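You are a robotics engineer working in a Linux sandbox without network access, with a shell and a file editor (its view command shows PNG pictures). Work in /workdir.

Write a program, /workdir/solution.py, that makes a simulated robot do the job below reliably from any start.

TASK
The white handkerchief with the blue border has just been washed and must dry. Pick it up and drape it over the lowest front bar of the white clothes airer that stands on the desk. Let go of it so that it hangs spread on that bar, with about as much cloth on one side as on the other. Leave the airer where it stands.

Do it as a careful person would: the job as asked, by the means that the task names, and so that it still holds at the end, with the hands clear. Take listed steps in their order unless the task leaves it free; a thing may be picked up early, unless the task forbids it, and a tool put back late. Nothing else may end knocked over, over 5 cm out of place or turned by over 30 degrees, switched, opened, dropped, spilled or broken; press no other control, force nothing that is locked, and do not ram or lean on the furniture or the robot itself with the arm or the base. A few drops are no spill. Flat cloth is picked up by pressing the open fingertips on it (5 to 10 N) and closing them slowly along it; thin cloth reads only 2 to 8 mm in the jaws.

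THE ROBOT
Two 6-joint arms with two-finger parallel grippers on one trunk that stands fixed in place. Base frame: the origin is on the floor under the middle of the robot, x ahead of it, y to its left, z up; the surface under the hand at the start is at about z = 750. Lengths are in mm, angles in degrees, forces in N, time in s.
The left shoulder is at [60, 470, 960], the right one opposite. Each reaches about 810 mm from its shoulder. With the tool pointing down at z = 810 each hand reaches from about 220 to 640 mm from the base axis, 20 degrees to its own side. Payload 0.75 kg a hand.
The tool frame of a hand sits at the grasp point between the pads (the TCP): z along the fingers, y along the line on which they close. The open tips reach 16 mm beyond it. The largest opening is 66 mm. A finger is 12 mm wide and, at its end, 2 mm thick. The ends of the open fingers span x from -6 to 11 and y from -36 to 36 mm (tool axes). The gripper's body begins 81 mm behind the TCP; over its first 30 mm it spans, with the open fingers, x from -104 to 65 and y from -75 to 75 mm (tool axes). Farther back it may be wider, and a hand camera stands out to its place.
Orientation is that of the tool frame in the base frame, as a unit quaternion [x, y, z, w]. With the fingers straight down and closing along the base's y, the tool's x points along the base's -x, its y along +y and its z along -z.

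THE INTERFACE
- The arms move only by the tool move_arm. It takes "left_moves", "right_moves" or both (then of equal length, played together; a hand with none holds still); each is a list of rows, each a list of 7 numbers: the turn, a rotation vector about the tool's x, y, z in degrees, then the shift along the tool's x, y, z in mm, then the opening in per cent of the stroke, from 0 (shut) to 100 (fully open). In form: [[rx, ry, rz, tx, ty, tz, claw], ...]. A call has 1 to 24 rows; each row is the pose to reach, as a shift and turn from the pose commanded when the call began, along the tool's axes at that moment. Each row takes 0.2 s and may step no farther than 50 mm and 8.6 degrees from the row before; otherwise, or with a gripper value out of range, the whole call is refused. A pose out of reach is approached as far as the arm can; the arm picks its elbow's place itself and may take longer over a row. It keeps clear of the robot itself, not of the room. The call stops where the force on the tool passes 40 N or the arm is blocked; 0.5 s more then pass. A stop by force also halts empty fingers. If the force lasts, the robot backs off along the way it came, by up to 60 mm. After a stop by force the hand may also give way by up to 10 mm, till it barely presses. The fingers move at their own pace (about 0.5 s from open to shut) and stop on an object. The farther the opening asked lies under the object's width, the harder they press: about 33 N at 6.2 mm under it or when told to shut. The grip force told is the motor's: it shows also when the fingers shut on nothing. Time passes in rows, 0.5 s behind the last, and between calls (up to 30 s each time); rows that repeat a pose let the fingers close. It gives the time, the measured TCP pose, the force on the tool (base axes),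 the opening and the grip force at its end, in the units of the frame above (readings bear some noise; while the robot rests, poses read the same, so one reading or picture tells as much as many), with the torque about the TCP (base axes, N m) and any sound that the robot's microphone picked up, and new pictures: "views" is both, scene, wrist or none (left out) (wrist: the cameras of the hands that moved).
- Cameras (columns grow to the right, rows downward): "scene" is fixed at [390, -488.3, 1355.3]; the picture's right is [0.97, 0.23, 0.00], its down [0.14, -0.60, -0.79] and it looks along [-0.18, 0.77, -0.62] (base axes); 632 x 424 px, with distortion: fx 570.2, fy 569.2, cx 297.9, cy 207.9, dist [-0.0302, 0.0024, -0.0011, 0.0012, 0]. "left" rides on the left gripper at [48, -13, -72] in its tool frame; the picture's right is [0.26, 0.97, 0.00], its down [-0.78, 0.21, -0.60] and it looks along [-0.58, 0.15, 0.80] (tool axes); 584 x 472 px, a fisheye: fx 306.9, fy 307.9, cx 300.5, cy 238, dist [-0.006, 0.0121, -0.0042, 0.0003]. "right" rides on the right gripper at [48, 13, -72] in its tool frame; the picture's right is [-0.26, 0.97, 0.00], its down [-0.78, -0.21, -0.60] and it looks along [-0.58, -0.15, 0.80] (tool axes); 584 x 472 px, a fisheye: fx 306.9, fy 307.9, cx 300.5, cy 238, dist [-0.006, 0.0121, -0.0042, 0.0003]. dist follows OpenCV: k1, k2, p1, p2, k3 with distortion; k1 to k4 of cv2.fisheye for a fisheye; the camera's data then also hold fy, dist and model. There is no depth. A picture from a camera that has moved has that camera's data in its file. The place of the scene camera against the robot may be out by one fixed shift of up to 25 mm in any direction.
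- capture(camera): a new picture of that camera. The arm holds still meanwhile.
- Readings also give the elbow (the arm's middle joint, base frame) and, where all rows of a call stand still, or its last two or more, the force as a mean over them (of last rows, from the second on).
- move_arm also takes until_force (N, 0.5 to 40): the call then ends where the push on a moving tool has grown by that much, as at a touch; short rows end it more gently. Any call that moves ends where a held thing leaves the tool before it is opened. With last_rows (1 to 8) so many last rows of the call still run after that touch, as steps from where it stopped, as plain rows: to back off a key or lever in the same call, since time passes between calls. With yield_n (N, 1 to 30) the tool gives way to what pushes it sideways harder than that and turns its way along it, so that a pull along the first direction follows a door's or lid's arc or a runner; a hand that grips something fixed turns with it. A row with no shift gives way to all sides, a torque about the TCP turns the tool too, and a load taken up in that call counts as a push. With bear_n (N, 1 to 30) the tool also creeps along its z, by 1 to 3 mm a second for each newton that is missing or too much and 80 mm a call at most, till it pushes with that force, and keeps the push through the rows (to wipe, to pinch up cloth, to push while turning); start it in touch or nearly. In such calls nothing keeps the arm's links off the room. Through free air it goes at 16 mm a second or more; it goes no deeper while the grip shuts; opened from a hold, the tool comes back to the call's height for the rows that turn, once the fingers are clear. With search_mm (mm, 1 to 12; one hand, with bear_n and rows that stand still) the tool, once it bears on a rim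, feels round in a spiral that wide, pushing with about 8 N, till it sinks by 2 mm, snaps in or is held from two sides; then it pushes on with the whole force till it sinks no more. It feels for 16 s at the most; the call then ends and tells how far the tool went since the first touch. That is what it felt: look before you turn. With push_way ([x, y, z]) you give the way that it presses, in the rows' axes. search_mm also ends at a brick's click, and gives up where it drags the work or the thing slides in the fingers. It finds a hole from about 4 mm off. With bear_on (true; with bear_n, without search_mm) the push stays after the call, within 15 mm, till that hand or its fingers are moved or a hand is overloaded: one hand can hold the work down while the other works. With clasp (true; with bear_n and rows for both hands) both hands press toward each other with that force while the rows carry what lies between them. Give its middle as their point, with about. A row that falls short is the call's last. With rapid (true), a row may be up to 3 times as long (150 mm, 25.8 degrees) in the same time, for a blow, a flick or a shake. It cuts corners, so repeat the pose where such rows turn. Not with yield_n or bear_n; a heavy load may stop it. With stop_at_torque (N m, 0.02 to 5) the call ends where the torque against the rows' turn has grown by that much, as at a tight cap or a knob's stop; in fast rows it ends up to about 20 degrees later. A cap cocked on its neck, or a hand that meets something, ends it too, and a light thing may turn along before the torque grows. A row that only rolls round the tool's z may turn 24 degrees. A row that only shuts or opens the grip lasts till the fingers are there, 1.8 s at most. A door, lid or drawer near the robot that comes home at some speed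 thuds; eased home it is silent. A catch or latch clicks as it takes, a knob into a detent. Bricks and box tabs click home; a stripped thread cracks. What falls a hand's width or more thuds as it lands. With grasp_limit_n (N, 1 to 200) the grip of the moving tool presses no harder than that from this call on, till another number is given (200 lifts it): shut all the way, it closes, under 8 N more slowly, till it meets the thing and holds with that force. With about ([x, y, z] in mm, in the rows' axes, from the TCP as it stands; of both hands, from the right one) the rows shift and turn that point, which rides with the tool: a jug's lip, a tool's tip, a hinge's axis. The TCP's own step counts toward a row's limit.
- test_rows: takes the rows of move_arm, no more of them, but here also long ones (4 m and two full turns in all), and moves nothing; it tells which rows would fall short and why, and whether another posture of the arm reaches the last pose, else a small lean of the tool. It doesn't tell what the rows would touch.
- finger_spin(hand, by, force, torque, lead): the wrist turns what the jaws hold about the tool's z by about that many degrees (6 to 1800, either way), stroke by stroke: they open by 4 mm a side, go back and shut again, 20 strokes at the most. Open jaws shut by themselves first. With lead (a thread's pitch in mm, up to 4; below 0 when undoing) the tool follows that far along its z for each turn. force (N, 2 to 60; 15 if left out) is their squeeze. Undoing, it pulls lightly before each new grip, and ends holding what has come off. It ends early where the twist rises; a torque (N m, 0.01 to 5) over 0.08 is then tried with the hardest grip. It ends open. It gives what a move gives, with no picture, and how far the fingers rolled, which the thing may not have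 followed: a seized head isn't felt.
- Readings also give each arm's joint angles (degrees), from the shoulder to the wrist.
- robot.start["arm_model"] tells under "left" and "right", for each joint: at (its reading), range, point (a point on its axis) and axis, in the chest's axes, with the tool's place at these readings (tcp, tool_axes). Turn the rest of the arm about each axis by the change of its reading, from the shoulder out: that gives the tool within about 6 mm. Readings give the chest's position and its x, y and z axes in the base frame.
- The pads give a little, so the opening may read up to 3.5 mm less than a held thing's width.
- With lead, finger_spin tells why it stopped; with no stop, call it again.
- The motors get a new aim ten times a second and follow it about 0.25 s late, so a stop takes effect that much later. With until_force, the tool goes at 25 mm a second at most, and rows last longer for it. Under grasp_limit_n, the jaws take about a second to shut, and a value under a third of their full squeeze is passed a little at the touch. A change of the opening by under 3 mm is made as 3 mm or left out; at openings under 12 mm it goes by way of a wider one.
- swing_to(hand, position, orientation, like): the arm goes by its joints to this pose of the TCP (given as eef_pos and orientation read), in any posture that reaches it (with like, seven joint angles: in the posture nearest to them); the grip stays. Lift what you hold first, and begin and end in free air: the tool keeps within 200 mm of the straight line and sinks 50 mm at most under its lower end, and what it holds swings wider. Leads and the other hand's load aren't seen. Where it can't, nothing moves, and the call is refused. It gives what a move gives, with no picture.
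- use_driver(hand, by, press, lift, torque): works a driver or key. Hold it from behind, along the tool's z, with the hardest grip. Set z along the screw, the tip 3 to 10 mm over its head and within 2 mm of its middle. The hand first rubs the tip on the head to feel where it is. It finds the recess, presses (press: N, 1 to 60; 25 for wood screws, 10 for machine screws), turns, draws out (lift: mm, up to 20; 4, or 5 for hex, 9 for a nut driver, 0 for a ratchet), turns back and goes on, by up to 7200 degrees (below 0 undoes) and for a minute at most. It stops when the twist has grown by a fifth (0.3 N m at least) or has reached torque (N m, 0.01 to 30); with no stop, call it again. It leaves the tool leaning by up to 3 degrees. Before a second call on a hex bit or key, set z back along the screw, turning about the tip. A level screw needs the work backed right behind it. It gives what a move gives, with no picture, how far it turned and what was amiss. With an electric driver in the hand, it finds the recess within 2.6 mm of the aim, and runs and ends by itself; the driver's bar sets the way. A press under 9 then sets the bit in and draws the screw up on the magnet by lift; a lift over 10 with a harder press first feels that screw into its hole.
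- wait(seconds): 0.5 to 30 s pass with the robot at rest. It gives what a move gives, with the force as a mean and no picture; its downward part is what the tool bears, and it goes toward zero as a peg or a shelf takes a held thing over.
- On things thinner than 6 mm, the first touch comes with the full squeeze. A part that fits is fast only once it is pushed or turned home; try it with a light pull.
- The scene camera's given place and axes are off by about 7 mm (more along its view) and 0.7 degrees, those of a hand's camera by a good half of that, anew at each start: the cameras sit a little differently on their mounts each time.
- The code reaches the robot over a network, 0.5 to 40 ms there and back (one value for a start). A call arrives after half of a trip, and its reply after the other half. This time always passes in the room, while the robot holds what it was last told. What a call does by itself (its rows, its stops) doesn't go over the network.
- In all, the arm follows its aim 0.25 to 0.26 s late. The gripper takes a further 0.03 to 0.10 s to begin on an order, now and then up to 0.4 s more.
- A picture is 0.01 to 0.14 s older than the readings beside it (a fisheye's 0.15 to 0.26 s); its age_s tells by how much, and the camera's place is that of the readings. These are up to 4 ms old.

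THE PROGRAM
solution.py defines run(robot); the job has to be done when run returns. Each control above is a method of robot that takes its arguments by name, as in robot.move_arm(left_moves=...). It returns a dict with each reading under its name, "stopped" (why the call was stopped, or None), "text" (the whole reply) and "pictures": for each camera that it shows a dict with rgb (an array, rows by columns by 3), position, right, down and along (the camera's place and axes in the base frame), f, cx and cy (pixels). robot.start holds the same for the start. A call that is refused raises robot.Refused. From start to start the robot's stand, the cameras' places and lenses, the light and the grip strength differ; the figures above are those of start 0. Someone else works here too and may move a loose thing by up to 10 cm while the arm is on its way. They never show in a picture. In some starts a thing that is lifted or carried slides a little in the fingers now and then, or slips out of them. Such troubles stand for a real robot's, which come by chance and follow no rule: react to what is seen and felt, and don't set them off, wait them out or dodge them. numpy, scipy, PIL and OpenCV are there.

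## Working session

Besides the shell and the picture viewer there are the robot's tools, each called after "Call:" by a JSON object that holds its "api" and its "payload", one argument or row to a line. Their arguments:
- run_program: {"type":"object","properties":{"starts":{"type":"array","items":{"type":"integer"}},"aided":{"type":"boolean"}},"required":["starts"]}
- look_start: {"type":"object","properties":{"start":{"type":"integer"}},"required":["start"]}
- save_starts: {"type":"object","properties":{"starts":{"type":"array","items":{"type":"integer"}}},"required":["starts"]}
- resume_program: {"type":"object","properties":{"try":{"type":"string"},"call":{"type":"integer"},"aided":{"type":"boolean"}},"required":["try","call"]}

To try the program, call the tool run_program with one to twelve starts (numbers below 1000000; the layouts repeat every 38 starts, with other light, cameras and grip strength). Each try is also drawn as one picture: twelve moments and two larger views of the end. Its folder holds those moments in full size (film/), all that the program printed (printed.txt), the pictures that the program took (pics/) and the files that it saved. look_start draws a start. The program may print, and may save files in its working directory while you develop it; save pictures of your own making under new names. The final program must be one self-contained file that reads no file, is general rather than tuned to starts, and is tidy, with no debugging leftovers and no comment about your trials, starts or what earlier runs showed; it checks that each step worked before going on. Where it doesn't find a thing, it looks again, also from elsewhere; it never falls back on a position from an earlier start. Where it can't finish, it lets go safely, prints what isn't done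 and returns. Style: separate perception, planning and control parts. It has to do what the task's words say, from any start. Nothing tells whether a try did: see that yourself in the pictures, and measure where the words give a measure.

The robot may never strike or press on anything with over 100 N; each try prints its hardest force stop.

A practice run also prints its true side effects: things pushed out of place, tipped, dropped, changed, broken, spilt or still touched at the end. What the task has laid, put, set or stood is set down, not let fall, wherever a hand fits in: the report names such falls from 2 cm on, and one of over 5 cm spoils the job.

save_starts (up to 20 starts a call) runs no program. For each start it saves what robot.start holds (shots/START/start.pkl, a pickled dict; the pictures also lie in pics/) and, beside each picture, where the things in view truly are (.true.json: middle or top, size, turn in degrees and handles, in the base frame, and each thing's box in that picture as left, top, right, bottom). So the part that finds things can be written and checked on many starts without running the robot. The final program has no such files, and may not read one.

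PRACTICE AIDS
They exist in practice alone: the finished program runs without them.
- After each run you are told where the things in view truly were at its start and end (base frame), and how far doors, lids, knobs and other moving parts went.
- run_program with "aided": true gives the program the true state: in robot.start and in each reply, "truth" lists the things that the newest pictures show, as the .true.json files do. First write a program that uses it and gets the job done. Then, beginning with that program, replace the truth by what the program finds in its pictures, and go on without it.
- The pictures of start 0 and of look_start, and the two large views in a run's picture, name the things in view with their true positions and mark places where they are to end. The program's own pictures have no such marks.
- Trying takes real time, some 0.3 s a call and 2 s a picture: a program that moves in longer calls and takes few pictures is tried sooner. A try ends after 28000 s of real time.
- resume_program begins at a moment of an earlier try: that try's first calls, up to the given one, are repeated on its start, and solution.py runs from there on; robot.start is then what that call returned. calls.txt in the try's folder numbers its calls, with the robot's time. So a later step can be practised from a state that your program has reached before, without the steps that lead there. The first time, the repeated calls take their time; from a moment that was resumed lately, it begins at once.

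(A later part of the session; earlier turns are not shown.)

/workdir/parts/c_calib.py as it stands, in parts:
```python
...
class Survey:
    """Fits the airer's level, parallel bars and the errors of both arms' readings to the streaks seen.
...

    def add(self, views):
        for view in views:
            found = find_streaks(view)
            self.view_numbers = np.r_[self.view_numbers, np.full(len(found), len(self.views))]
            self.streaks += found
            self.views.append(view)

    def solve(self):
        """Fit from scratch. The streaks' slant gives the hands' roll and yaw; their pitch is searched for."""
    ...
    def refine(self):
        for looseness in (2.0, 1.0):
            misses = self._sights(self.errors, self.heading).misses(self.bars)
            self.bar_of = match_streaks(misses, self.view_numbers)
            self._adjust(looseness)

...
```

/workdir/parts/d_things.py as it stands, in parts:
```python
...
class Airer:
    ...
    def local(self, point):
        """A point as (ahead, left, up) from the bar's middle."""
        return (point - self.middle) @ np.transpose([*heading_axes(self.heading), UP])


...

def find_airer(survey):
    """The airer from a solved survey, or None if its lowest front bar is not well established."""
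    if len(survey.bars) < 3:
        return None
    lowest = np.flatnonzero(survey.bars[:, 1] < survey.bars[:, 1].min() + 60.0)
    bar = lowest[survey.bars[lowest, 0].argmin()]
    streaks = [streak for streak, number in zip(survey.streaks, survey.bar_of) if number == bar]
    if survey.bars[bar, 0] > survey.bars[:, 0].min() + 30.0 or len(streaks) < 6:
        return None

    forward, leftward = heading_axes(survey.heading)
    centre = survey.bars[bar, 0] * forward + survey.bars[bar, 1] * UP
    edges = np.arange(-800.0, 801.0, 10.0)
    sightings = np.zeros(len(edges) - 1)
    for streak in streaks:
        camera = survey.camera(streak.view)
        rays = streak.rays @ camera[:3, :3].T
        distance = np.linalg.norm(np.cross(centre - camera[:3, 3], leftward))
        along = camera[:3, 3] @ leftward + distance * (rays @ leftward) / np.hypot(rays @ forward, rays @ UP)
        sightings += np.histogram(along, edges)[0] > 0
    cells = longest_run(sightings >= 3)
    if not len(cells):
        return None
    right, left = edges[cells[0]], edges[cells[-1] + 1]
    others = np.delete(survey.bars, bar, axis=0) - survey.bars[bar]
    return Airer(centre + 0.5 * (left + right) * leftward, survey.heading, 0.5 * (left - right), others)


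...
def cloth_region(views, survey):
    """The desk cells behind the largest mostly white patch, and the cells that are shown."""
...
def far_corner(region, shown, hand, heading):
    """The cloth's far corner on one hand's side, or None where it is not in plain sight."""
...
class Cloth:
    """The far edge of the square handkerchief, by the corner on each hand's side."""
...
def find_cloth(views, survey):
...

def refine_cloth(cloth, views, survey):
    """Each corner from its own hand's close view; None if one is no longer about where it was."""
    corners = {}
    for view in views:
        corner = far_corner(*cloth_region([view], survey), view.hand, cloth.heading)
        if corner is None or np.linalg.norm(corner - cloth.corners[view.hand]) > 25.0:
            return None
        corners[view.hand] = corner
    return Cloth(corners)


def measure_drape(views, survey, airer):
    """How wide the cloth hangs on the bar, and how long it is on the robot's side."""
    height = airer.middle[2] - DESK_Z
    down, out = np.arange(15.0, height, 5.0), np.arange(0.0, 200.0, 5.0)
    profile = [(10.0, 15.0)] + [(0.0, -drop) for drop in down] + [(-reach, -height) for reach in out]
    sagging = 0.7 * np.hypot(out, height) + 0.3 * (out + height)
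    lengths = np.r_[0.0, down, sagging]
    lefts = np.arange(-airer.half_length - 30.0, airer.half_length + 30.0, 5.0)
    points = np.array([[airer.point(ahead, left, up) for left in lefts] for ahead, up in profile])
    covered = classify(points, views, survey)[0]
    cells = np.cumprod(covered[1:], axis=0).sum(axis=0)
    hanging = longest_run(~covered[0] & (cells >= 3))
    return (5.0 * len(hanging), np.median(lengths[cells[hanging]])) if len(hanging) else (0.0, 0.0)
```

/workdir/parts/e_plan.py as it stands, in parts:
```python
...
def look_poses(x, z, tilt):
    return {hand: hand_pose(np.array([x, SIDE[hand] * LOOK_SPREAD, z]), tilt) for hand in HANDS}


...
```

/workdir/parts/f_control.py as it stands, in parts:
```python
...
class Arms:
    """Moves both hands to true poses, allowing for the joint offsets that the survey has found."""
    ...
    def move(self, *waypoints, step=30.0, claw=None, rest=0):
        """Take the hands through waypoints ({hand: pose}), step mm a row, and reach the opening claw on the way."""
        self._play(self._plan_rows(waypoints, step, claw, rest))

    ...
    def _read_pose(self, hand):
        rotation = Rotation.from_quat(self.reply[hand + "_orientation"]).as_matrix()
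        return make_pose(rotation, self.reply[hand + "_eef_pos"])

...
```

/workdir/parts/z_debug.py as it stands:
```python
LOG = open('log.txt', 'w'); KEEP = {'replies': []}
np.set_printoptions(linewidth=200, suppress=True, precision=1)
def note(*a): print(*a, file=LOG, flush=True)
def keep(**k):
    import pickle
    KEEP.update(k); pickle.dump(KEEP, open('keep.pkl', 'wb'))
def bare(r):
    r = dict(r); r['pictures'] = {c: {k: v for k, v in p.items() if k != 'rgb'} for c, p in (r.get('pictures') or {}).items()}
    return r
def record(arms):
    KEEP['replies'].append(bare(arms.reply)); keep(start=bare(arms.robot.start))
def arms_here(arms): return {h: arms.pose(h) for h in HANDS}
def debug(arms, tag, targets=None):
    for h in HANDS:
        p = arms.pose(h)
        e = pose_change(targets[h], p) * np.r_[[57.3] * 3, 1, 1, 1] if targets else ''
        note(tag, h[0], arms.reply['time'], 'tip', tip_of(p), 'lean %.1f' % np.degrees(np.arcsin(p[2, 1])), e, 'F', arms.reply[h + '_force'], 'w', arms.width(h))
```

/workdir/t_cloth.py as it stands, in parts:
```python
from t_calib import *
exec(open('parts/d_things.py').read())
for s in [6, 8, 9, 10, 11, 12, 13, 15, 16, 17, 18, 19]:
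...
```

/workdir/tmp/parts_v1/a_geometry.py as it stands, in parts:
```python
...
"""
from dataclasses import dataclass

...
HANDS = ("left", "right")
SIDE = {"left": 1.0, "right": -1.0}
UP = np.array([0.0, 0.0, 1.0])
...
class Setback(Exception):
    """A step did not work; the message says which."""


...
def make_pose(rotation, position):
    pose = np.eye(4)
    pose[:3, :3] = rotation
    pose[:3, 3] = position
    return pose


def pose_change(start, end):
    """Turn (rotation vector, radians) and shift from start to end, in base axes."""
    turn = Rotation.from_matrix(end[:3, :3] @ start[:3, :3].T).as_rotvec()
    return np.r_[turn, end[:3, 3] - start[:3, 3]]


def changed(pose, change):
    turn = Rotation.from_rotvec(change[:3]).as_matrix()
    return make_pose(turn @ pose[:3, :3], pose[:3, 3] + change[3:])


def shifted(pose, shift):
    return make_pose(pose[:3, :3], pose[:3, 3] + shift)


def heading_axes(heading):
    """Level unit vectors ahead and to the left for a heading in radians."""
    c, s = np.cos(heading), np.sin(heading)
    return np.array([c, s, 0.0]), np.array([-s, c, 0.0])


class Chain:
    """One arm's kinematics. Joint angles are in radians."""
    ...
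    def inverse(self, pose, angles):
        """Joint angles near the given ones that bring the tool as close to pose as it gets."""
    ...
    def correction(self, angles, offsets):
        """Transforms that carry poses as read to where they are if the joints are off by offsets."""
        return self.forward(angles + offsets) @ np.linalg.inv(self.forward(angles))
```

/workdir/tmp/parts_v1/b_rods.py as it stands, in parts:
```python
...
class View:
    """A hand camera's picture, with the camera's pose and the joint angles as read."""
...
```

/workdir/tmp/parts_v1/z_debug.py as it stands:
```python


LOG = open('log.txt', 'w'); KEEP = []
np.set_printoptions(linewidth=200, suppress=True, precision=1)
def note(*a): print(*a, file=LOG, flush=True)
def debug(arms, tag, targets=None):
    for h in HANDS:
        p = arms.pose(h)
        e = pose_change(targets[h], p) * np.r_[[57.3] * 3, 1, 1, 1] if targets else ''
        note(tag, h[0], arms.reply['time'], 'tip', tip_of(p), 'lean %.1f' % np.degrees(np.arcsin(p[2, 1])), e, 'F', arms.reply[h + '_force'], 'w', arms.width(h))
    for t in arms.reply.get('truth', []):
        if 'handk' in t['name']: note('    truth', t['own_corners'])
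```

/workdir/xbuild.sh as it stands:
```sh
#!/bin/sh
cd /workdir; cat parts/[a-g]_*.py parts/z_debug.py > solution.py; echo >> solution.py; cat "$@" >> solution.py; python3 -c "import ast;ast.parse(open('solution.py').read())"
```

View /workdir/tmp/m.png

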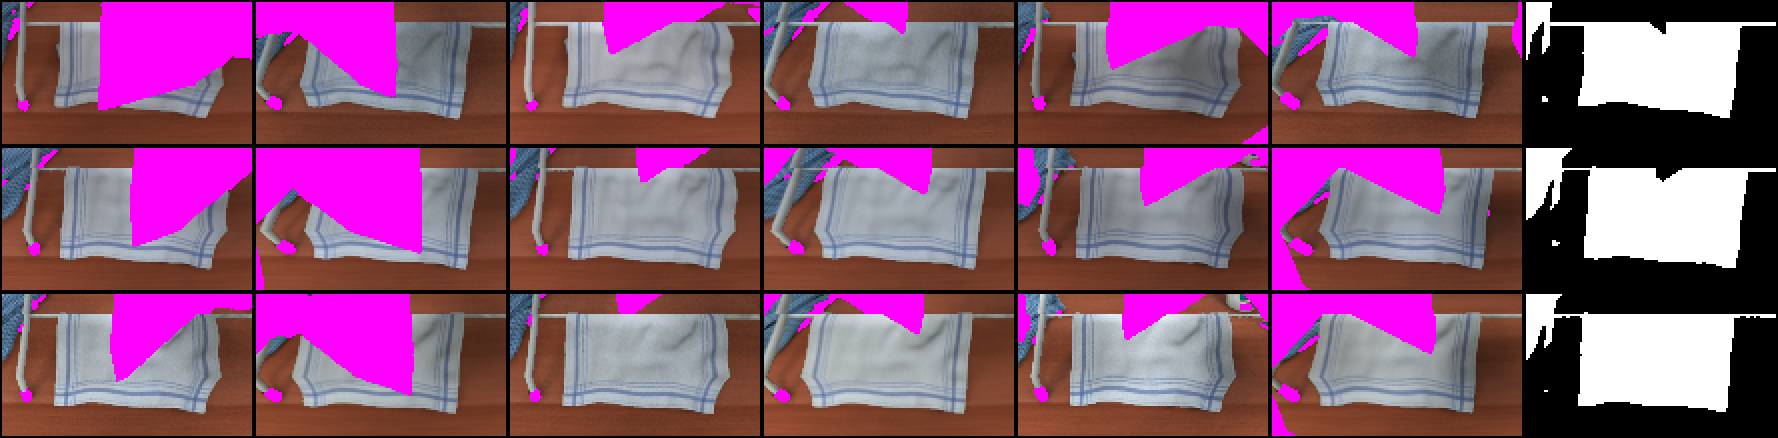

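```bash
cd /workdir && cat > exp/x4.py <<'EOF'
def run(robot):
    arms = Arms(robot)
    def show(tag):
        note(tag, *[(h[0], (arms._read_pose(h)[:3, 3] - arms.aims[h][:3, 3]).round(1).tolist(), (pose_change(arms.aims[h], arms._read_pose(h))[:3] * 57.3).round(1).tolist()) for h in HANDS])
    def probe(tag):
        arms.move(look_poses(265, 1000, 5)); arms.move(look_poses(265, 1035, 5)); show(tag + ' up')
        arms.move(look_poses(265, 1070, 5)); arms.move(look_poses(265, 1035, 5)); show(tag + ' down')
    probe('before')
    arms.move(look_poses(300, 790, 10))
    goal = look_poses(300, 850, 10); goal['right'] = look_poses(300, 670, 10)['right']
    try: arms.move(goal, step=5.0)
    except Setback as s: note(s, arms.reply['text'][:400])
    arms.move(look_poses(300, 900, 10))
    probe('after')
    for h in HANDS:
        arms.reply = robot.swing_to(hand=h, position=arms.aims[h][:3, 3].tolist(), orientation=Rotation.from_matrix(arms.aims[h][:3, :3]).as_quat().tolist(), like=list(arms.reply[h + '_joint angles']))
    show('swung')
    probe('swung')
EOF
./xbuild.sh exp/x4.py
```

```text
(no output)
```

Call:
{"api": "run_program", "payload": {
  "starts": [20],
  "aided": true
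}}

```text
start 20: the program ran to its end; ended at 21 s after 17 calls; force stops 1, the hardest at 40 N; side effects: none; picture: runs/023_start20/film.png
truly, at the start (base frame, mm): white handkerchief middle [292.0, -49.0, 750.0], its own corners [[142.0, 93.0, 721.0], [147.0, -207.0, 742.0], [451.0, -192.0, 751.0], [428.0, 118.0, 751.0]], 93% lying open
truly, at the end (base frame, mm): white handkerchief middle [292.0, -47.0, 751.0], its own corners [[142.0, 93.0, 720.0], [149.0, -205.0, 745.0], [452.0, -189.0, 751.0], [427.0, 120.0, 751.0]], 91% lying open
```

```bash
cd /workdir && cat $(ls -d runs/* | tail -1)/log.txt
```

```text
before up ('l', [0.5, 0.3, -10.6], [1.3, 0.6, 0.2]) ('r', [1.4, 0.7, -11.0], [-1.3, 0.8, -0.1])
before down ('l', [1.4, -1.6, -3.4], [0.6, 0.4, 0.0]) ('r', [1.5, 2.1, -5.3], [-0.9, 0.4, 0.1])
a move was stopped: stopped in row 16 (right hand): the force on the tool passed its limit at 40 N (the readings are from after the stop); the commanded pose is now the measured one time: 10.1
left_eef_pos: [303.2, 134.1, 834.6]
left_orientation: [-0.001, 0.997, 0.011, 0.082]
left_force: [-1.7, 3.5, 2.4]
left_moment: [0.09, 0.15, 0.04]
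left_grip_width: 65.9
left_grip_force: 0.1
left_joint angles: [58.2, 21.4, 0.0, 107.0, -11.6, 48.3, 65.7]
left_elbow: [146.9, 329.9, 1218.1]
right_eef_pos: [315.7, -117.2, 768.0]
right_orientation: [-0.004, 0.994, 0.025, 0.107]
right_force: [-1
after up ('l', [0.5, 0.1, -14.3], [1.2, 0.8, 0.4]) ('r', [0.7, -1.1, -11.1], [-1.2, 0.3, -0.6])
after down ('l', [1.3, -1.0, -8.1], [1.0, 0.5, -0.1]) ('r', [1.6, 0.5, -5.0], [-1.0, 0.2, -0.2])
swung ('l', [0.7, -1.2, -8.6], [1.0, 0.6, -0.1]) ('r', [0.9, 0.4, -6.6], [-1.0, 0.3, -0.2])
swung up ('l', [-0.4, 0.8, -12.8], [1.4, 0.9, 0.1]) ('r', [-0.4, -0.5, -10.5], [-1.1, 0.6, -0.3])
swung down ('l', [0.8, -0.9, -5.7], [1.0, 0.6, -0.3]) ('r', [0.3, 0.8, -4.5], [-0.9, 0.5, 0.1])
```

```bash
cd /workdir && python3 - <<'EOF'
p='parts/c_calib.py'; s=open(p).read()
s=s.replace('''    def add(self, views):''','''    def streaks_of(self, bar):
        return [streak for streak, number in zip(self.streaks, self.bar_of) if number == bar]

    def add(self, views):''')
open(p,'w').write(s)

p='parts/d_things.py'; s=open(p).read()
a=s.index('def find_airer'); b=s.index('    forward, leftward = heading_axes(survey.heading)')
s=s[:a]+'''def find_airer(survey, views):
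    """The airer, or None unless its lowest front bar is well established and shows in all these views."""
    if len(survey.bars) < 3:
        return None
    lowest = np.flatnonzero(survey.bars[:, 1] < survey.bars[:, 1].min() + 60.0)
    bar = lowest[survey.bars[lowest, 0].argmin()]
    streaks = survey.streaks_of(bar)
    if survey.bars[bar, 0] > survey.bars[:, 0].min() + 30.0 or len(streaks) < 6:
        return None
    if not set(views) <= {streak.view for streak in streaks}:
        return None

'''+s[b:]
a=s.index('def refine_cloth'); b=s.index('def measure_drape')
s=s[:a]+'''def refine_cloth(cloth, views, survey):
    """Corners from their own hands' close views; None if one is no longer about where it was."""
    corners = dict(cloth.corners)
    for view in views:
        corner = far_corner(*cloth_region([view], survey), view.hand, cloth.heading)
        if corner is None or np.linalg.norm(corner - cloth.corners[view.hand]) > 25.0:
            return None
        corners[view.hand] = corner
    return Cloth(corners)


'''+s[b:]
open(p,'w').write(s)
EOF
cat > parts/e_plan.py <<'EOF'
# ------------------------------------------------------------------ planning

# The fingertips' edge that meets the desk, in the tool frame.
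TIP = np.array([9.0, 0.0, 16.0])
# The hand's side outline from that edge: (up along the fingers, towards the camera mount).
HAND_OUTLINE = np.array([
    (0, -2), (0, 15), (58, 36), (97, 41), (100, 51), (125, 54), (128, 74), (104, 117), (127, 127),
    (150, 79), (147, 51), (175, 51), (230, 41), (240, 9), (230, -21), (128, -21), (105, -26),
    (100, -53), (88, -57), (76, -46), (92, -19), (58, -18)], np.float32)
HAND_HALF_WIDTH = 75.0
BAR_RADIUS = 4.0

HEM_MARGIN = 28.0
LONGEST_HEM_MARGIN = 48.0
SIDE_MARGIN = 44.0
DEEPEST_PINCH = -8.0
SLACK = 6.0

# Places of the fingertips for looking, as (x, z, tilt); all lie close to the robot.
BAR_LOOKS = [(290, 1130, 35), (310, 1190, 68), (290, 1010, 45), (290, 930, 55), (265, 1035, 5)]
MORE_BAR_LOOKS = [(270, 1150, 55), (270, 1070, 60), (270, 970, 40), (270, 1060, 25)]
CLOTH_LOOKS = [(265, 1035, 5), (270, 1100, 12), (280, 960, 20)]
DRAPE_LOOKS = [(270, 970, 40), (270, 1090, 28)]
LOOK_SPREAD = 130.0


def hand_pose(tip, tilt, heading=0.0, roll=0.0):
    """The tool pose with its fingertips at tip, the fingers tilted forward from straight down."""
    rotation = Rotation.from_euler("ZXY", [heading, np.radians(roll), np.radians(180.0 - tilt)]).as_matrix()
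    return make_pose(rotation, tip - rotation @ TIP)


def tip_of(pose):
    return pose[:3, 3] + pose[:3, :3] @ TIP


def look_poses(x, z, tilt):
    return {hand: hand_pose(np.array([x, SIDE[hand] * LOOK_SPREAD, z]), tilt) for hand in HANDS}


HOME = look_poses(*CLOTH_LOOKS[0])


def clearance(airer, ahead, up, tilt):
    """The gap between the bars and a hand whose tips are that far ahead of and above the lowest one."""
    sin, cos = np.sin(np.radians(tilt)), np.cos(np.radians(tilt))
    bars = np.vstack([(0.0, 0.0), airer.other_bars]) - (ahead, up)
    in_hand = bars @ np.array([[-sin, cos], [cos, sin]])
    return min(-cv2.pointPolygonTest(HAND_OUTLINE, tuple(map(float, bar)), True) for bar in in_hand) - BAR_RADIUS


@dataclass
class Pinch:
    """Where one hand pinches the cloth, and how much cloth lies beyond that point."""
    side: float
    point: np.ndarray
    tilt: float
    heading: float
    hem_margin: float

    def pose(self, shift=0.0, back=0.0, up=0.0, inward=0.0, rock=0.0):
        """The hand shifted, drawn back along its fingers, raised, slid inward or rocked onto its inner finger."""
        tip = self.point + shift + up * UP - self.side * inward * heading_axes(self.heading)[1]
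        pose = hand_pose(tip, self.tilt, self.heading, self.side * rock)
        return shifted(pose, -back * pose[:3, 2])


def poses_at(pinches, **offsets):
    """A waypoint for both hands; one without a pinch stays at home."""
    return {**HOME, **{hand: pinch.pose(**offsets) for hand, pinch in pinches.items()}}


def plan_pinches(cloth, airer):
    """A pinch inside each far corner that a hand can reach between the airer's legs and in front of its bar."""
    forward, leftward = heading_axes(cloth.heading)
    pinches = {}
    for hand, corner in cloth.corners.items():
        point = corner - HEM_MARGIN * forward - SIDE[hand] * SIDE_MARGIN * leftward
        too_deep = max(airer.local(point)[0] - DEEPEST_PINCH, 0.0)
        point = point - too_deep * forward
        ahead, left, up = airer.local(point)
        tilt = next((tilt for tilt in (15.0, 25.0, 35.0) if clearance(airer, ahead, up, tilt) > 45.0), 37.0)
        if abs(left) < airer.half_length - HAND_HALF_WIDTH:
            pinches[hand] = Pinch(SIDE[hand], point, tilt, cloth.heading, HEM_MARGIN + too_deep)
    if not pinches:
        raise Setback("no hand fits at the handkerchief's corners")
    return pinches


def ready_to_drape(pinches):
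    return len(pinches) == len(HANDS) and all(pinch.hem_margin < LONGEST_HEM_MARGIN for pinch in pinches.values())


def place_on_bar(airer, half_span):
    """The place along the bar nearest to the robot's middle that leaves room for hands so far to each side."""
    room = airer.half_length - half_span - HAND_HALF_WIDTH - 25.0
    if room < 0.0:
        raise Setback("the bar is too short for both hands")
    return np.clip(airer.local(airer.middle * [1.0, 0.0, 1.0])[1], -room, room)


def plan_drag(cloth, airer, pinches):
    """Waypoints that draw the cloth along the desk to where both hands can take it, and the way out."""
    corners = np.array([airer.local(corner) for corner in cloth.corners.values()])
    forward, leftward = heading_axes(airer.heading)
    sideways = place_on_bar(airer, 0.5 * cloth.size - SIDE_MARGIN) - corners[:, 1].mean()
    shift = sideways * leftward - max(corners[:, 0].max(), 0.0) * forward
    path = [poses_at(pinches, up=20.0), poses_at(pinches, shift=shift, up=20.0), poses_at(pinches, shift=shift, up=5.0)]
    return path, [poses_at(pinches, shift=shift, back=100.0), path[-1]]


def corridor(pull):
    """Stations (ahead, up, tilt) over the lowest bar and under the next, ending pull away from it."""
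    return [(-85.0, -25.0, 35.0), (-78.0, 50.0, 38.0), (-42.0, 76.0, 42.0), (-6.0, 75.0, 45.0),
            (30.0, 50.0, 52.0), (58.0, 16.0, 38.0), (min(86.0, pull - 10.0), 0.0, 30.0),
            (0.99 * pull, -0.15 * pull, 29.0)]


def plan_drape(cloth, airer, pinches):
    """Waypoints that draw half of the cloth over the bar, squared up, and the way out."""
    half_span = 0.5 * (np.linalg.norm(pinches["left"].point - pinches["right"].point) - SLACK)
    middle = place_on_bar(airer, half_span)
    poses = {}
    for hand, pinch in pinches.items():
        stations = corridor(0.5 * cloth.size - pinch.hem_margin - BAR_RADIUS)
        if min(clearance(airer, *station) for station in stations) < 15.0:
            raise Setback("the hands do not fit between the bars")
        left = middle + pinch.side * half_span
        poses[hand] = [hand_pose(airer.point(ahead, left, up), tilt, airer.heading) for ahead, up, tilt in stations]
    over = [dict(zip(poses, pair)) for pair in zip(*poses.values())]
    return [poses_at(pinches, back=15.0, up=25.0)] + over, over[1:]


EOF
cat > parts/f_control.py <<'EOF'
# ------------------------------------------------------------------- control

OPEN, AJAR, SHUT = 100.0, 60.0, 0.0
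STROKE = 66.0
CLAW_STEP = 6.0
TURN_STEP = np.radians(7.0)
MAX_ROWS = 24
FINGER_THICKNESS = 2.0
HELD_WIDTH = 0.7
PRESS_FORCE = 8.0
ARM_STIFFNESS = 0.8
ROCK = 3.5
# Stages of pinching, as (inward slide, opening).
CLOSING = [(0.0, OPEN), (7.0, 76.0), (11.0, 52.0), (11.0, SHUT)]


class Arms:
    """Moves both hands to true poses, allowing for the joint offsets that the survey has found."""

    def __init__(self, robot):
        self.robot, self.reply = robot, robot.start
        self.chains = {hand: Chain(robot.start, hand) for hand in HANDS}
        self.survey = Survey(self.chains)
        self.aims = {hand: self._read_pose(hand) for hand in HANDS}
        self.claw = min(OPEN, OPEN * self.width("left") / STROKE)
        self.trims = {}

    def pose(self, hand):
        return self.chains[hand].correction(self._angles(hand), self.survey.offsets(hand))[0] @ self._read_pose(hand)

    def tip(self, hand):
        return tip_of(self.pose(hand))

    def lean(self, hand):
        """By how many radians the line between the fingertips rises to the left."""
        return np.arcsin(self.pose(hand)[2, 1])

    def width(self, hand):
        return self.reply[hand + "_grip_width"]

    def lift_force(self, hand):
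        return self.reply[hand + "_force"][2]

    def holds(self, hand):
        return self.width(hand) > HELD_WIDTH

    def move(self, *waypoints, step=30.0, claw=None, rest=0):
        """Take the hands through waypoints ({hand: pose}), step mm a row, and reach the opening claw on the way."""
        self._play(self._plan_rows(waypoints, step, claw, rest))

    def look(self, waypoint, step=30.0, claw=None):
        """Move, come to rest and return both hand cameras' views."""
        self._play(self._plan_rows([waypoint], step, claw, 2), views="wrist")
        return [View(hand, self.reply["pictures"][hand], self._angles(hand)) for hand in HANDS]

    def grip(self, claw):
        """Change the opening where the hands are and let the fingers finish."""
        self._play([(self.aims, 0.5 * (self.claw + claw))] + [(self.aims, claw)] * 4)

    def trim(self, hand, change):
        """Add a turn and shift to this hand's later commands, against the joints' sag and friction."""
        self.trims[hand] = self.trims.get(hand, 0.0) + change

    def drop_trims(self):
        self.trims = {}

    def _angles(self, hand):
        return self.chains[hand].angles(self.reply[hand + "_joint angles"])

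    def _read_pose(self, hand):
        rotation = Rotation.from_quat(self.reply[hand + "_orientation"]).as_matrix()
        return make_pose(rotation, self.reply[hand + "_eef_pos"])

    def _command(self, hand, pose):
        chain, offsets = self.chains[hand], self.survey.offsets(hand)
        angles = chain.inverse(pose, self._angles(hand) + offsets) - offsets
        return changed(np.linalg.inv(chain.correction(angles, offsets)[0]) @ pose, self.trims.get(hand, np.zeros(6)))

    def _plan_rows(self, waypoints, step, claw, rest):
        """Rows as (aims, opening)."""
        claw = self.claw if claw is None else claw
        fewest = max(1.0, abs(claw - self.claw) / CLAW_STEP / len(waypoints))
        aims = [self.aims]
        for waypoint in waypoints:
            start = aims[-1]
            changes = {hand: pose_change(start[hand], self._command(hand, waypoint[hand])) for hand in HANDS}
            turn, shift = np.linalg.norm(np.reshape(list(changes.values()), (-1, 2, 3)), axis=2).max(axis=0)
            count = int(np.ceil(max(turn / TURN_STEP, shift / step, fewest)))
            aims += [{hand: changed(start[hand], changes[hand] * k / count) for hand in HANDS}
                     for k in range(1, count + 1)]
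        rows = list(zip(aims, np.linspace(self.claw, claw, len(aims))))[1:]
        return rows + rows[-1:] * rest

    def _play(self, rows, **last_call):
        while rows:
            chunk, rows = rows[:MAX_ROWS], rows[MAX_ROWS:]
            moves = {hand + "_moves": [self._row(hand, aims[hand], claw) for aims, claw in chunk] for hand in HANDS}
            try:
                self.reply = self.robot.move_arm(**moves, **({} if rows else last_call))
            except self.robot.Refused as refusal:
                raise Setback(f"a move was refused: {refusal}") from refusal
            record(self)
            if self.reply["stopped"]:
                self.aims = {hand: self._read_pose(hand) for hand in HANDS}
                raise Setback(f"a move was {self.reply['stopped']}")
            self.aims, self.claw = chunk[-1]

    def _row(self, hand, pose, claw):
        relative = np.linalg.inv(self.aims[hand]) @ pose
        turn = Rotation.from_matrix(relative[:3, :3]).as_rotvec(degrees=True)
        return [float(value) for value in (*turn, *relative[:3, 3], claw)]


def check_arrived(arms, poses):
    for hand, pose in poses.items():
        if np.linalg.norm(arms.tip(hand) - tip_of(pose)) > 30.0:
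            raise Setback(f"the {hand} hand fell short of its place")


def go_back(arms, route, step):
    """Return to the start of a route of waypoints from the leg that the hands are on."""
    here = np.ravel([arms.tip(hand) for hand in HANDS])
    places = np.array([np.ravel([tip_of(poses[hand]) for hand in HANDS]) for poses in route])
    legs = np.diff(places, axis=0, append=places[-1:])
    shares = np.clip(np.sum((here - places) * legs, axis=1) / (np.sum(legs ** 2, axis=1) + 1e-9), 0.0, 1.0)
    leg = np.linalg.norm(places + shares[:, None] * legs - here, axis=1).argmin()
    arms.move(*route[leg::-1], step=step)


def let_go(arms, route):
    """Open the hands and withdraw them along a route that begins at home."""
    arms.drop_trims()
    for _ in range(3):
        try:
            arms.grip(max(arms.claw, AJAR))
            go_back(arms, route, step=14.0)
            check_arrived(arms, route[0])
            return
        except Setback as setback:
            print("While withdrawing:", setback)
    raise Failure("the hands could not be drawn clear")


def press_on_cloth(arms, pinches):
    """Set the open fingertips on the cloth, trimming the commands until they press with PRESS_FORCE."""
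    hover = poses_at(pinches, up=14.0)
    arms.move(poses_at(pinches, up=35.0), hover, step=8.0, rest=1)
    check_arrived(arms, hover)
    debug(arms, 'hover', hover)
    free_force = {hand: arms.lift_force(hand) for hand in pinches}
    for hand, pinch in pinches.items():
        arms.trim(hand, pose_change(arms.pose(hand), pinch.pose(up=8.0)))
    for _ in range(4):
        arms.move(poses_at(pinches), step=2.5, rest=1)
        debug(arms, 'press')
        missing = {hand: PRESS_FORCE - (arms.lift_force(hand) - free_force[hand]) for hand in pinches}
        if max(missing.values()) < 2.0:
            return
        for hand, force in missing.items():
            arms.trim(hand, np.r_[np.zeros(3), -UP * np.clip(force, 0.0, PRESS_FORCE) / ARM_STIFFNESS])
    raise Setback("the fingertips did not meet the desk")


def feel_level(arms, pinches):
    """The leans at which both fingers touch: rocked away from that to either side, a pressing hand rises."""
    felt = {hand: [] for hand in pinches}
    for rock in (ROCK, -ROCK):
        arms.move(poses_at(pinches, rock=rock), rest=1)
        for hand in pinches:
            felt[hand].append((arms.lean(hand), arms.tip(hand)[2]))
    levels = {}
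    for hand in pinches:
        (low_lean, low_z), (high_lean, high_z) = sorted(felt[hand])
        level = 0.5 * (low_lean + high_lean) + (low_z - high_z) / (arms.width(hand) + FINGER_THICKNESS)
        levels[hand] = np.clip(level, low_lean, high_lean)
    note('levels', {h: round(float(np.degrees(v)), 2) for h, v in levels.items()})
    return levels


def trim_lean(arms, pinches, levels):
    """Trim the commands towards level fingertips. Returns the larger error in radians."""
    errors = {hand: levels[hand] - arms.lean(hand) for hand in pinches}
    for hand, error in errors.items():
        arms.trim(hand, np.r_[error * heading_axes(pinches[hand].heading)[0], np.zeros(3)])
    note('   off level', np.degrees(list(errors.values())).round(2).tolist(), [arms.width(h) for h in HANDS])
    return max(map(abs, errors.values()))


def pinch_cloth(arms, pinches):
    """Shut the hands on a fold each and return the pinches as made. After a miss, smooth the cloth out again.

    The hands slide inward as they begin to shut, so that their inner fingers do not pull the cloth from each other.
    """
    press_on_cloth(arms, pinches)
    levels = feel_level(arms, pinches)
    for _ in range(4):
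        arms.move(poses_at(pinches), rest=1)
        if trim_lean(arms, pinches, levels) < np.radians(0.3):
            break
    for inward, claw in CLOSING[1:]:
        arms.move(poses_at(pinches, inward=inward), claw=claw, rest=1)
        trim_lean(arms, pinches, levels)
    debug(arms, 'shut')
    if not all(arms.holds(hand) for hand in pinches):
        for inward, claw in CLOSING[-2::-1]:
            arms.move(poses_at(pinches, inward=inward), claw=claw)
        raise Setback("a hand raised no fold in the handkerchief")
    arms.drop_trims()
    return {hand: replace(pinch, point=arms.tip(hand)) for hand, pinch in pinches.items()}


def carry(arms, pinches, path):
    """Carry the cloth along a path. If that fails, lay it back where it was taken."""
    try:
        for waypoint in path:
            arms.move(waypoint, step=11.0)
            debug(arms, 'carry', waypoint)
            for hand in pinches:
                if not arms.holds(hand):
                    raise Setback(f"the handkerchief slipped from the {hand} hand")
            check_arrived(arms, waypoint)
    except Setback:
        go_back(arms, [poses_at(pinches)] + path, step=11.0)
        raise


EOF
cat > parts/g_job.py <<'EOF'
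# ------------------------------------------------------------------- the job

ATTEMPTS = 6


def draw_hands_in(arms):
    """Bring the hands back to the robot, clear of the airer."""
    poses = {hand: arms.pose(hand) for hand in HANDS}
    arms.move({hand: shifted(pose, [min(BAR_LOOKS[0][0] - pose[0, 3], 0.0), 0.0, 0.0]) for hand, pose in poses.items()})


def locate_airer(arms):
    arms.survey = Survey(arms.chains)
    for looks in (BAR_LOOKS, MORE_BAR_LOOKS):
        for look in looks:
            arms.survey.add(arms.look(look_poses(*look), claw=OPEN))
        arms.survey.solve()
        note('survey', np.bincount(arms.survey.bar_of + 1), np.degrees(arms.survey.heading).round(1))
        airer = find_airer(arms.survey, [])
        if airer:
            return airer
    raise Setback("the airer's lowest front bar was not found")


def locate_cloth(arms):
    views = []
    for look in CLOTH_LOOKS:
        views += arms.look(look_poses(*look))
        cloth = find_cloth(views, arms.survey)
        if cloth:
            return cloth
    raise Setback("the handkerchief's far corners were not found")


def close_in(arms, cloth, airer, route):
    """Come up to the far corners, looking again on the way. Returns the cloth and the airer as seen last."""
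    for back in (150.0, 65.0):
        pinches = plan_pinches(cloth, airer)
        route.append(poses_at(pinches, back=back))
        views = [view for view in arms.look(route[-1], step=20.0) if view.hand in pinches]
        arms.survey.add(views)
        arms.survey.refine()
        airer, cloth = find_airer(arms.survey, views), refine_cloth(cloth, views, arms.survey)
        if airer is None or cloth is None:
            raise Setback(f"the {'handkerchief' if airer else 'airer'} is not where it was seen")
    return cloth, airer


def hang_up(arms):
    """One attempt, which ends with the hands open and at home. Returns the cloth and the airer."""
    airer = locate_airer(arms)
    cloth = locate_cloth(arms)
    route = [HOME]
    try:
        cloth, airer = close_in(arms, cloth, airer, route)
        pinches = plan_pinches(cloth, airer)
        note('airer', airer.middle.round(), np.degrees(airer.heading).round(1), airer.half_length, 'cloth', cloth.corners, cloth.size, [(p.tilt, p.hem_margin) for p in pinches.values()])
        keep(errors=arms.survey.errors, heading=arms.survey.heading, airer=vars(airer), cloth=vars(cloth))
        route.append(poses_at(pinches))
        pinches = pinch_cloth(arms, pinches)
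        path, way_out = (plan_drape if ready_to_drape(pinches) else plan_drag)(cloth, airer, pinches)
        route += path
        carry(arms, pinches, path)
        route = [HOME] + way_out
    finally:
        let_go(arms, route)
    if not ready_to_drape(pinches):
        raise Setback("the handkerchief first had to be drawn out from the airer")
    return cloth, airer


def inspect(arms, cloth, airer):
    """Check by eye that the cloth hangs spread and evenly on the bar."""
    views = [view for look in DRAPE_LOOKS for view in arms.look(look_poses(*look), claw=OPEN)]
    width, near_length = measure_drape(views, arms.survey, airer)
    spread, near_share = width / cloth.size, near_length / cloth.size
    report = f"{spread:.0%} of its width lies on the bar, {near_share:.0%} of its length on the near side"
    if spread < 0.3:
        raise Setback("the handkerchief did not stay on the bar")
    if spread < 0.8 or not 0.38 < near_share < 0.62:
        raise Failure(f"the handkerchief hangs unevenly: {report}")
    print(f"Done, the handkerchief hangs: {report}.")


def run(robot):
    arms = Arms(robot)
    try:
        draw_hands_in(arms)
        for _ in range(ATTEMPTS):
            try:
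                inspect(arms, *hang_up(arms))
                return
            except Setback as setback:
                print("Starting over:", setback)
                note('SETBACK', setback)
        raise Failure("the handkerchief does not hang on the bar")
    except (Setback, Failure) as trouble:
        print("Not done:", trouble)


EOF
python3 - <<'EOF'
p='/workdir/parts/a_geometry.py'; s=open(p).read()
s=s.replace('from dataclasses import dataclass','from dataclasses import dataclass, replace')
s=s.replace('''    """A step did not work; the message says which."""
''','''    """A step did not work, but the job can be tried again."""


class Failure(Exception):
    """The job cannot be finished."""
''')
open(p,'w').write(s)
EOF
./build.sh
```

```text
(no output)
```

Call:
{"api": "run_program", "payload": {
  "starts": [31,32,33,34,35,37,38,39]
}}

```text
start 31: the program ran to its end; ended at 69 s after 33 calls; force stops 0; side effects: none; picture: runs/024_start31/film.png
truly, at the start (base frame, mm): white handkerchief middle [292.0, -49.0, 750.0], its own corners [[142.0, 93.0, 721.0], [147.0, -207.0, 742.0], [451.0, -192.0, 751.0], [428.0, 118.0, 751.0]], 93% lying open
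truly, at the end (base frame, mm): white handkerchief middle [451.0, -14.0, 805.0], its own corners [[393.0, 140.0, 752.0], [381.0, -161.0, 752.0], [521.0, -155.0, 751.0], [508.0, 148.0, 753.0]], 40% lying open
truly, parts that move: lint roller drum turns from 0 (shut) to 360 (open) degrees: -0 at the start, -0 to -0 on the way, -0 at the end; blue peg arm turns from 0 (shut) to 22 (open) degrees: -0 at the start, -0 to -0 on the way, -0 at the end; red peg arm turns from 0 (shut) to 22 (open) degrees: -0 at the start, -0 to -0 on the way, -0 at the end; green peg arm turns from 0 (shut) to 22 (open) degrees: -0 at the start, -0 to -0 on the way, -0 at the end
Done, the handkerchief hangs: 100% of its width lies on the bar, 44% of its length on the near side.

start 32: the program ran to its end; ended at 65 s after 33 calls; force stops 0; side effects: none; picture: runs/024_start32/film.png
truly, at the start (base frame, mm): white handkerchief middle [242.0, -49.0, 750.0], its own corners [[92.0, 93.0, 721.0], [97.0, -207.0, 742.0], [401.0, -192.0, 751.0], [378.0, 118.0, 751.0]], 93% lying open; blue check shirt middle [551.0, 367.0, 767.0], its own corners (two of the hem, then the upper outer ends) [[597.0, 188.0, 761.0], [742.0, 419.0, 753.0], [629.0, 493.0, 754.0], [448.0, 239.0, 751.0]], the middle of its top edge [658.0, 302.0, 751.0], 32% lying open
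truly, at the end (base frame, mm): white handkerchief middle [397.0, -16.0, 805.0], its own corners [[337.0, 142.0, 752.0], [325.0, -160.0, 752.0], [459.0, -151.0, 753.0], [440.0, 144.0, 753.0]], 38% lying open; clothes airer middle [595.0, -120.0, 1399.0], turned -90.0 degrees
truly, parts that move: lint roller drum turns from 0 (shut) to 360 (open) degrees: -0 at the start, -0 to -0 on the way, -0 at the end; blue peg arm turns from 0 (shut) to 22 (open) degrees: -0 at the start, -0 to -0 on the way, -0 at the end; red peg arm turns from 0 (shut) to 22 (open) degrees: -0 at the start, -0 to -0 on the way, -0 at the end; green peg arm turns from 0 (shut) to 22 (open) degrees: -0 at the start, -0 to -0 on the way, -0 at the end
Done, the handkerchief hangs: 100% of its width lies on the bar, 46% of its length on the near side.

start 33: the program ran to its end; ended at 70 s after 33 calls; force stops 0; side effects: none; picture: runs/024_start33/film.png
truly, at the start (base frame, mm): white handkerchief middle [292.0, -49.0, 750.0], its own corners [[142.0, 93.0, 721.0], [147.0, -207.0, 742.0], [451.0, -192.0, 751.0], [428.0, 118.0, 751.0]], 93% lying open
truly, at the end (base frame, mm): white handkerchief middle [443.0, -16.0, 804.0], its own corners [[377.0, 139.0, 752.0], [374.0, -162.0, 752.0], [491.0, -162.0, 751.0], [484.0, 140.0, 754.0]], 37% lying open
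truly, parts that move: spray bottle trigger turns from 0 (shut) to 20 (open) degrees: -0 at the start, -0 to -0 on the way, -0 at the end; lint roller drum turns from 0 (shut) to 360 (open) degrees: -0 at the start, -0 to -0 on the way, -0 at the end; blue peg arm turns from 0 (shut) to 22 (open) degrees: -0 at the start, -0 to -0 on the way, -0 at the end; red peg arm turns from 0 (shut) to 22 (open) degrees: -0 at the start, -0 to -0 on the way, -0 at the end; green peg arm turns from 0 (shut) to 22 (open) degrees: -0 at the start, -0 to -0 on the way, -0 at the end
Done, the handkerchief hangs: 101% of its width lies on the bar, 49% of its length on the near side.

start 34: the program ran to its end; ended at 114 s after 52 calls; force stops 0; side effects: none; picture: runs/024_start34/film.png
truly, at the start (base frame, mm): white handkerchief middle [292.0, -49.0, 750.0], its own corners [[142.0, 93.0, 721.0], [147.0, -207.0, 742.0], [451.0, -192.0, 751.0], [428.0, 118.0, 751.0]], 93% lying open
truly, at the end (base frame, mm): white handkerchief middle [431.0, 19.0, 806.0], its own corners [[368.0, 190.0, 753.0], [334.0, -109.0, 752.0], [460.0, -128.0, 764.0], [455.0, 131.0, 751.0]], 38% lying open
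truly, parts that move: lint roller drum turns from 0 (shut) to 360 (open) degrees: -0 at the start, -0 to -0 on the way, -0 at the end; spray bottle trigger turns from 0 (shut) to 20 (open) degrees: -0 at the start, -0 to -0 on the way, -0 at the end; blue peg arm turns from 0 (shut) to 22 (open) degrees: -0 at the start, -0 to -0 on the way, -0 at the end; red peg arm turns from 0 (shut) to 22 (open) degrees: -0 at the start, -0 to -0 on the way, -0 at the end; green peg arm turns from 0 (shut) to 22 (open) degrees: -0 at the start, -0 to -0 on the way, -0 at the end
Starting over: a move was stopped in row 7 (left hand): the held thing left the tool; the commanded pose is now the measured one
Not done: the handkerchief hangs unevenly: 108% of its width lies on the bar, 65% of its length on the near side

start 35: the program ran to its end; ended at 118 s after 54 calls; force stops 0; side effects: none; picture: runs/024_start35/film.png
truly, at the start (base frame, mm): white handkerchief middle [292.0, -49.0, 750.0], its own corners [[142.0, 93.0, 721.0], [147.0, -207.0, 742.0], [451.0, -192.0, 751.0], [428.0, 118.0, 751.0]], 93% lying open; blue check shirt middle [602.0, 367.0, 767.0], its own corners (two of the hem, then the upper outer ends) [[647.0, 188.0, 761.0], [792.0, 419.0, 753.0], [679.0, 493.0, 754.0], [498.0, 238.0, 751.0]], the middle of its top edge [708.0, 302.0, 751.0], 32% lying open; spray bottle trigger middle [667.0, -451.0, 975.0], turned to -0.0 degrees (shut 0.0, open 20.0)
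truly, at the end (base frame, mm): white handkerchief middle [426.0, -8.0, 804.0], its own corners [[336.0, 146.0, 755.0], [334.0, -153.0, 752.0], [465.0, -141.0, 764.0], [456.0, 133.0, 769.0]], 39% lying open
truly, parts that move: spray bottle trigger turns from 0 (shut) to 20 (open) degrees: -0 at the start, -0 to -0 on the way, -0 at the end; lint roller drum turns from 0 (shut) to 360 (open) degrees: -0 at the start, -0 to -0 on the way, -0 at the end; blue peg arm turns from 0 (shut) to 22 (open) degrees: -0 at the start, -0 to -0 on the way, -0 at the end; red peg arm turns from 0 (shut) to 22 (open) degrees: -0 at the start, -0 to -0 on the way, -0 at the end; green peg arm turns from 0 (shut) to 22 (open) degrees: -0 at the start, -0 to -0 on the way, -0 at the end
Starting over: a move was stopped in row 8 (right hand): the held thing left the tool; the commanded pose is now the measured one
Not done: the handkerchief hangs unevenly: 118% of its width lies on the bar, 66% of its length on the near side

start 37: the program ran to its end; ended at 262 s after 111 calls; force stops 0; side effects: none; picture: runs/024_start37/film.png
truly, at the start (base frame, mm): white handkerchief middle [292.0, -49.0, 750.0], its own corners [[142.0, 93.0, 721.0], [147.0, -207.0, 742.0], [451.0, -192.0, 751.0], [428.0, 118.0, 751.0]], 93% lying open; spray bottle trigger middle [667.0, -451.0, 975.0], turned to -0.0 degrees (shut 0.0, open 20.0); clothes airer middle [645.0, -120.0, 1399.0], turned -90.0 degrees
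truly, at the end (base frame, mm): white handkerchief middle [304.0, -43.0, 753.0], its own corners [[139.0, 95.0, 739.0], [164.0, -208.0, 753.0], [473.0, -142.0, 754.0], [436.0, 104.0, 764.0]], 90% lying open
truly, parts that move: spray bottle trigger turns from 0 (shut) to 20 (open) degrees: -0 at the start, -0 to -0 on the way, -0 at the end; lint roller drum turns from 0 (shut) to 360 (open) degrees: -0 at the start, -0 to -0 on the way, -0 at the end
Starting over: a move was stopped in row 8 (left hand): the held thing left the tool; the commanded pose is now the measured one
Starting over: the handkerchief is not where it was seen
Starting over: a move was stopped in row 5 (left hand): the held thing left the tool; the commanded pose is now the measured one
Starting over: a move was stopped in row 7 (left hand): the held thing left the tool; the commanded pose is now the measured one
Starting over: a move was stopped in row 5 (left hand): the held thing left the tool; the commanded pose is now the measured one
Starting over: a move was stopped in row 8 (left hand): the held thing left the tool; the commanded pose is now the measured one
Not done: the handkerchief does not hang on the bar

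start 38: the program ran to its end; ended at 70 s after 32 calls; force stops 0; side effects: none; picture: runs/024_start38/film.png
truly, at the start (base frame, mm): white handkerchief middle [292.0, 1.0, 750.0], its own corners [[142.0, 143.0, 721.0], [147.0, -157.0, 742.0], [451.0, -142.0, 751.0], [428.0, 168.0, 751.0]], 93% lying open
truly, at the end (base frame, mm): white handkerchief middle [444.0, 6.0, 804.0], its own corners [[388.0, 169.0, 752.0], [369.0, -133.0, 752.0], [484.0, -146.0, 751.0], [504.0, 155.0, 758.0]], 38% lying open
truly, parts that move: lint roller drum turns from 0 (shut) to 360 (open) degrees: -0 at the start, -0 to -0 on the way, -0 at the end; blue peg arm turns from 0 (shut) to 22 (open) degrees: -0 at the start, -0 to -0 on the way, -0 at the end; red peg arm turns from 0 (shut) to 22 (open) degrees: -0 at the start, -0 to -0 on the way, -0 at the end; green peg arm turns from 0 (shut) to 22 (open) degrees: -0 at the start, -0 to -0 on the way, -0 at the end
Done, the handkerchief hangs: 101% of its width lies on the bar, 50% of its length on the near side.

start 39: the program ran to its end; ended at 70 s after 33 calls; force stops 0; side effects: none; picture: runs/024_start39/film.png
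truly, at the start (base frame, mm): white handkerchief middle [242.0, -49.0, 750.0], its own corners [[92.0, 93.0, 721.0], [97.0, -207.0, 742.0], [401.0, -192.0, 751.0], [378.0, 118.0, 751.0]], 93% lying open; spray bottle trigger middle [617.0, -451.0, 975.0], turned to -0.0 degrees (shut 0.0, open 20.0); spray bottle middle [630.0, -485.0, 885.0], turned -70.0 degrees; iron heat dial middle [465.0, -610.0, 834.0], turned to 0.0 degrees (shut 0.0, open 270.0); blue check shirt middle [552.0, 367.0, 767.0], its own corners (two of the hem, then the upper outer ends) [[597.0, 188.0, 761.0], [742.0, 419.0, 753.0], [629.0, 493.0, 754.0], [448.0, 238.0, 751.0]], the middle of its top edge [658.0, 302.0, 751.0], 32% lying open
truly, at the end (base frame, mm): white handkerchief middle [393.0, -13.0, 804.0], its own corners [[337.0, 147.0, 752.0], [319.0, -154.0, 752.0], [431.0, -164.0, 751.0], [444.0, 144.0, 756.0]], 37% lying open; clothes airer middle [595.0, -120.0, 1399.0], turned -90.0 degrees
truly, parts that move: spray bottle trigger turns from 0 (shut) to 20 (open) degrees: -0 at the start, -0 to -0 on the way, -0 at the end; iron heat dial turns from 0 (shut) to 270 (open) degrees: 0 at the start, 0 to 0 on the way, 0 at the end; lint roller drum turns from 0 (shut) to 360 (open) degrees: -0 at the start, -0 to -0 on the way, -0 at the end; blue peg arm turns from 0 (shut) to 22 (open) degrees: -0 at the start, -0 to -0 on the way, -0 at the end; red peg arm turns from 0 (shut) to 22 (open) degrees: -0 at the start, -0 to -0 on the way, -0 at the end; green peg arm turns from 0 (shut) to 22 (open) degrees: -0 at the start, -0 to -0 on the way, -0 at the end
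Done, the handkerchief hangs: 103% of its width lies on the bar, 45% of its length on the near side.
```

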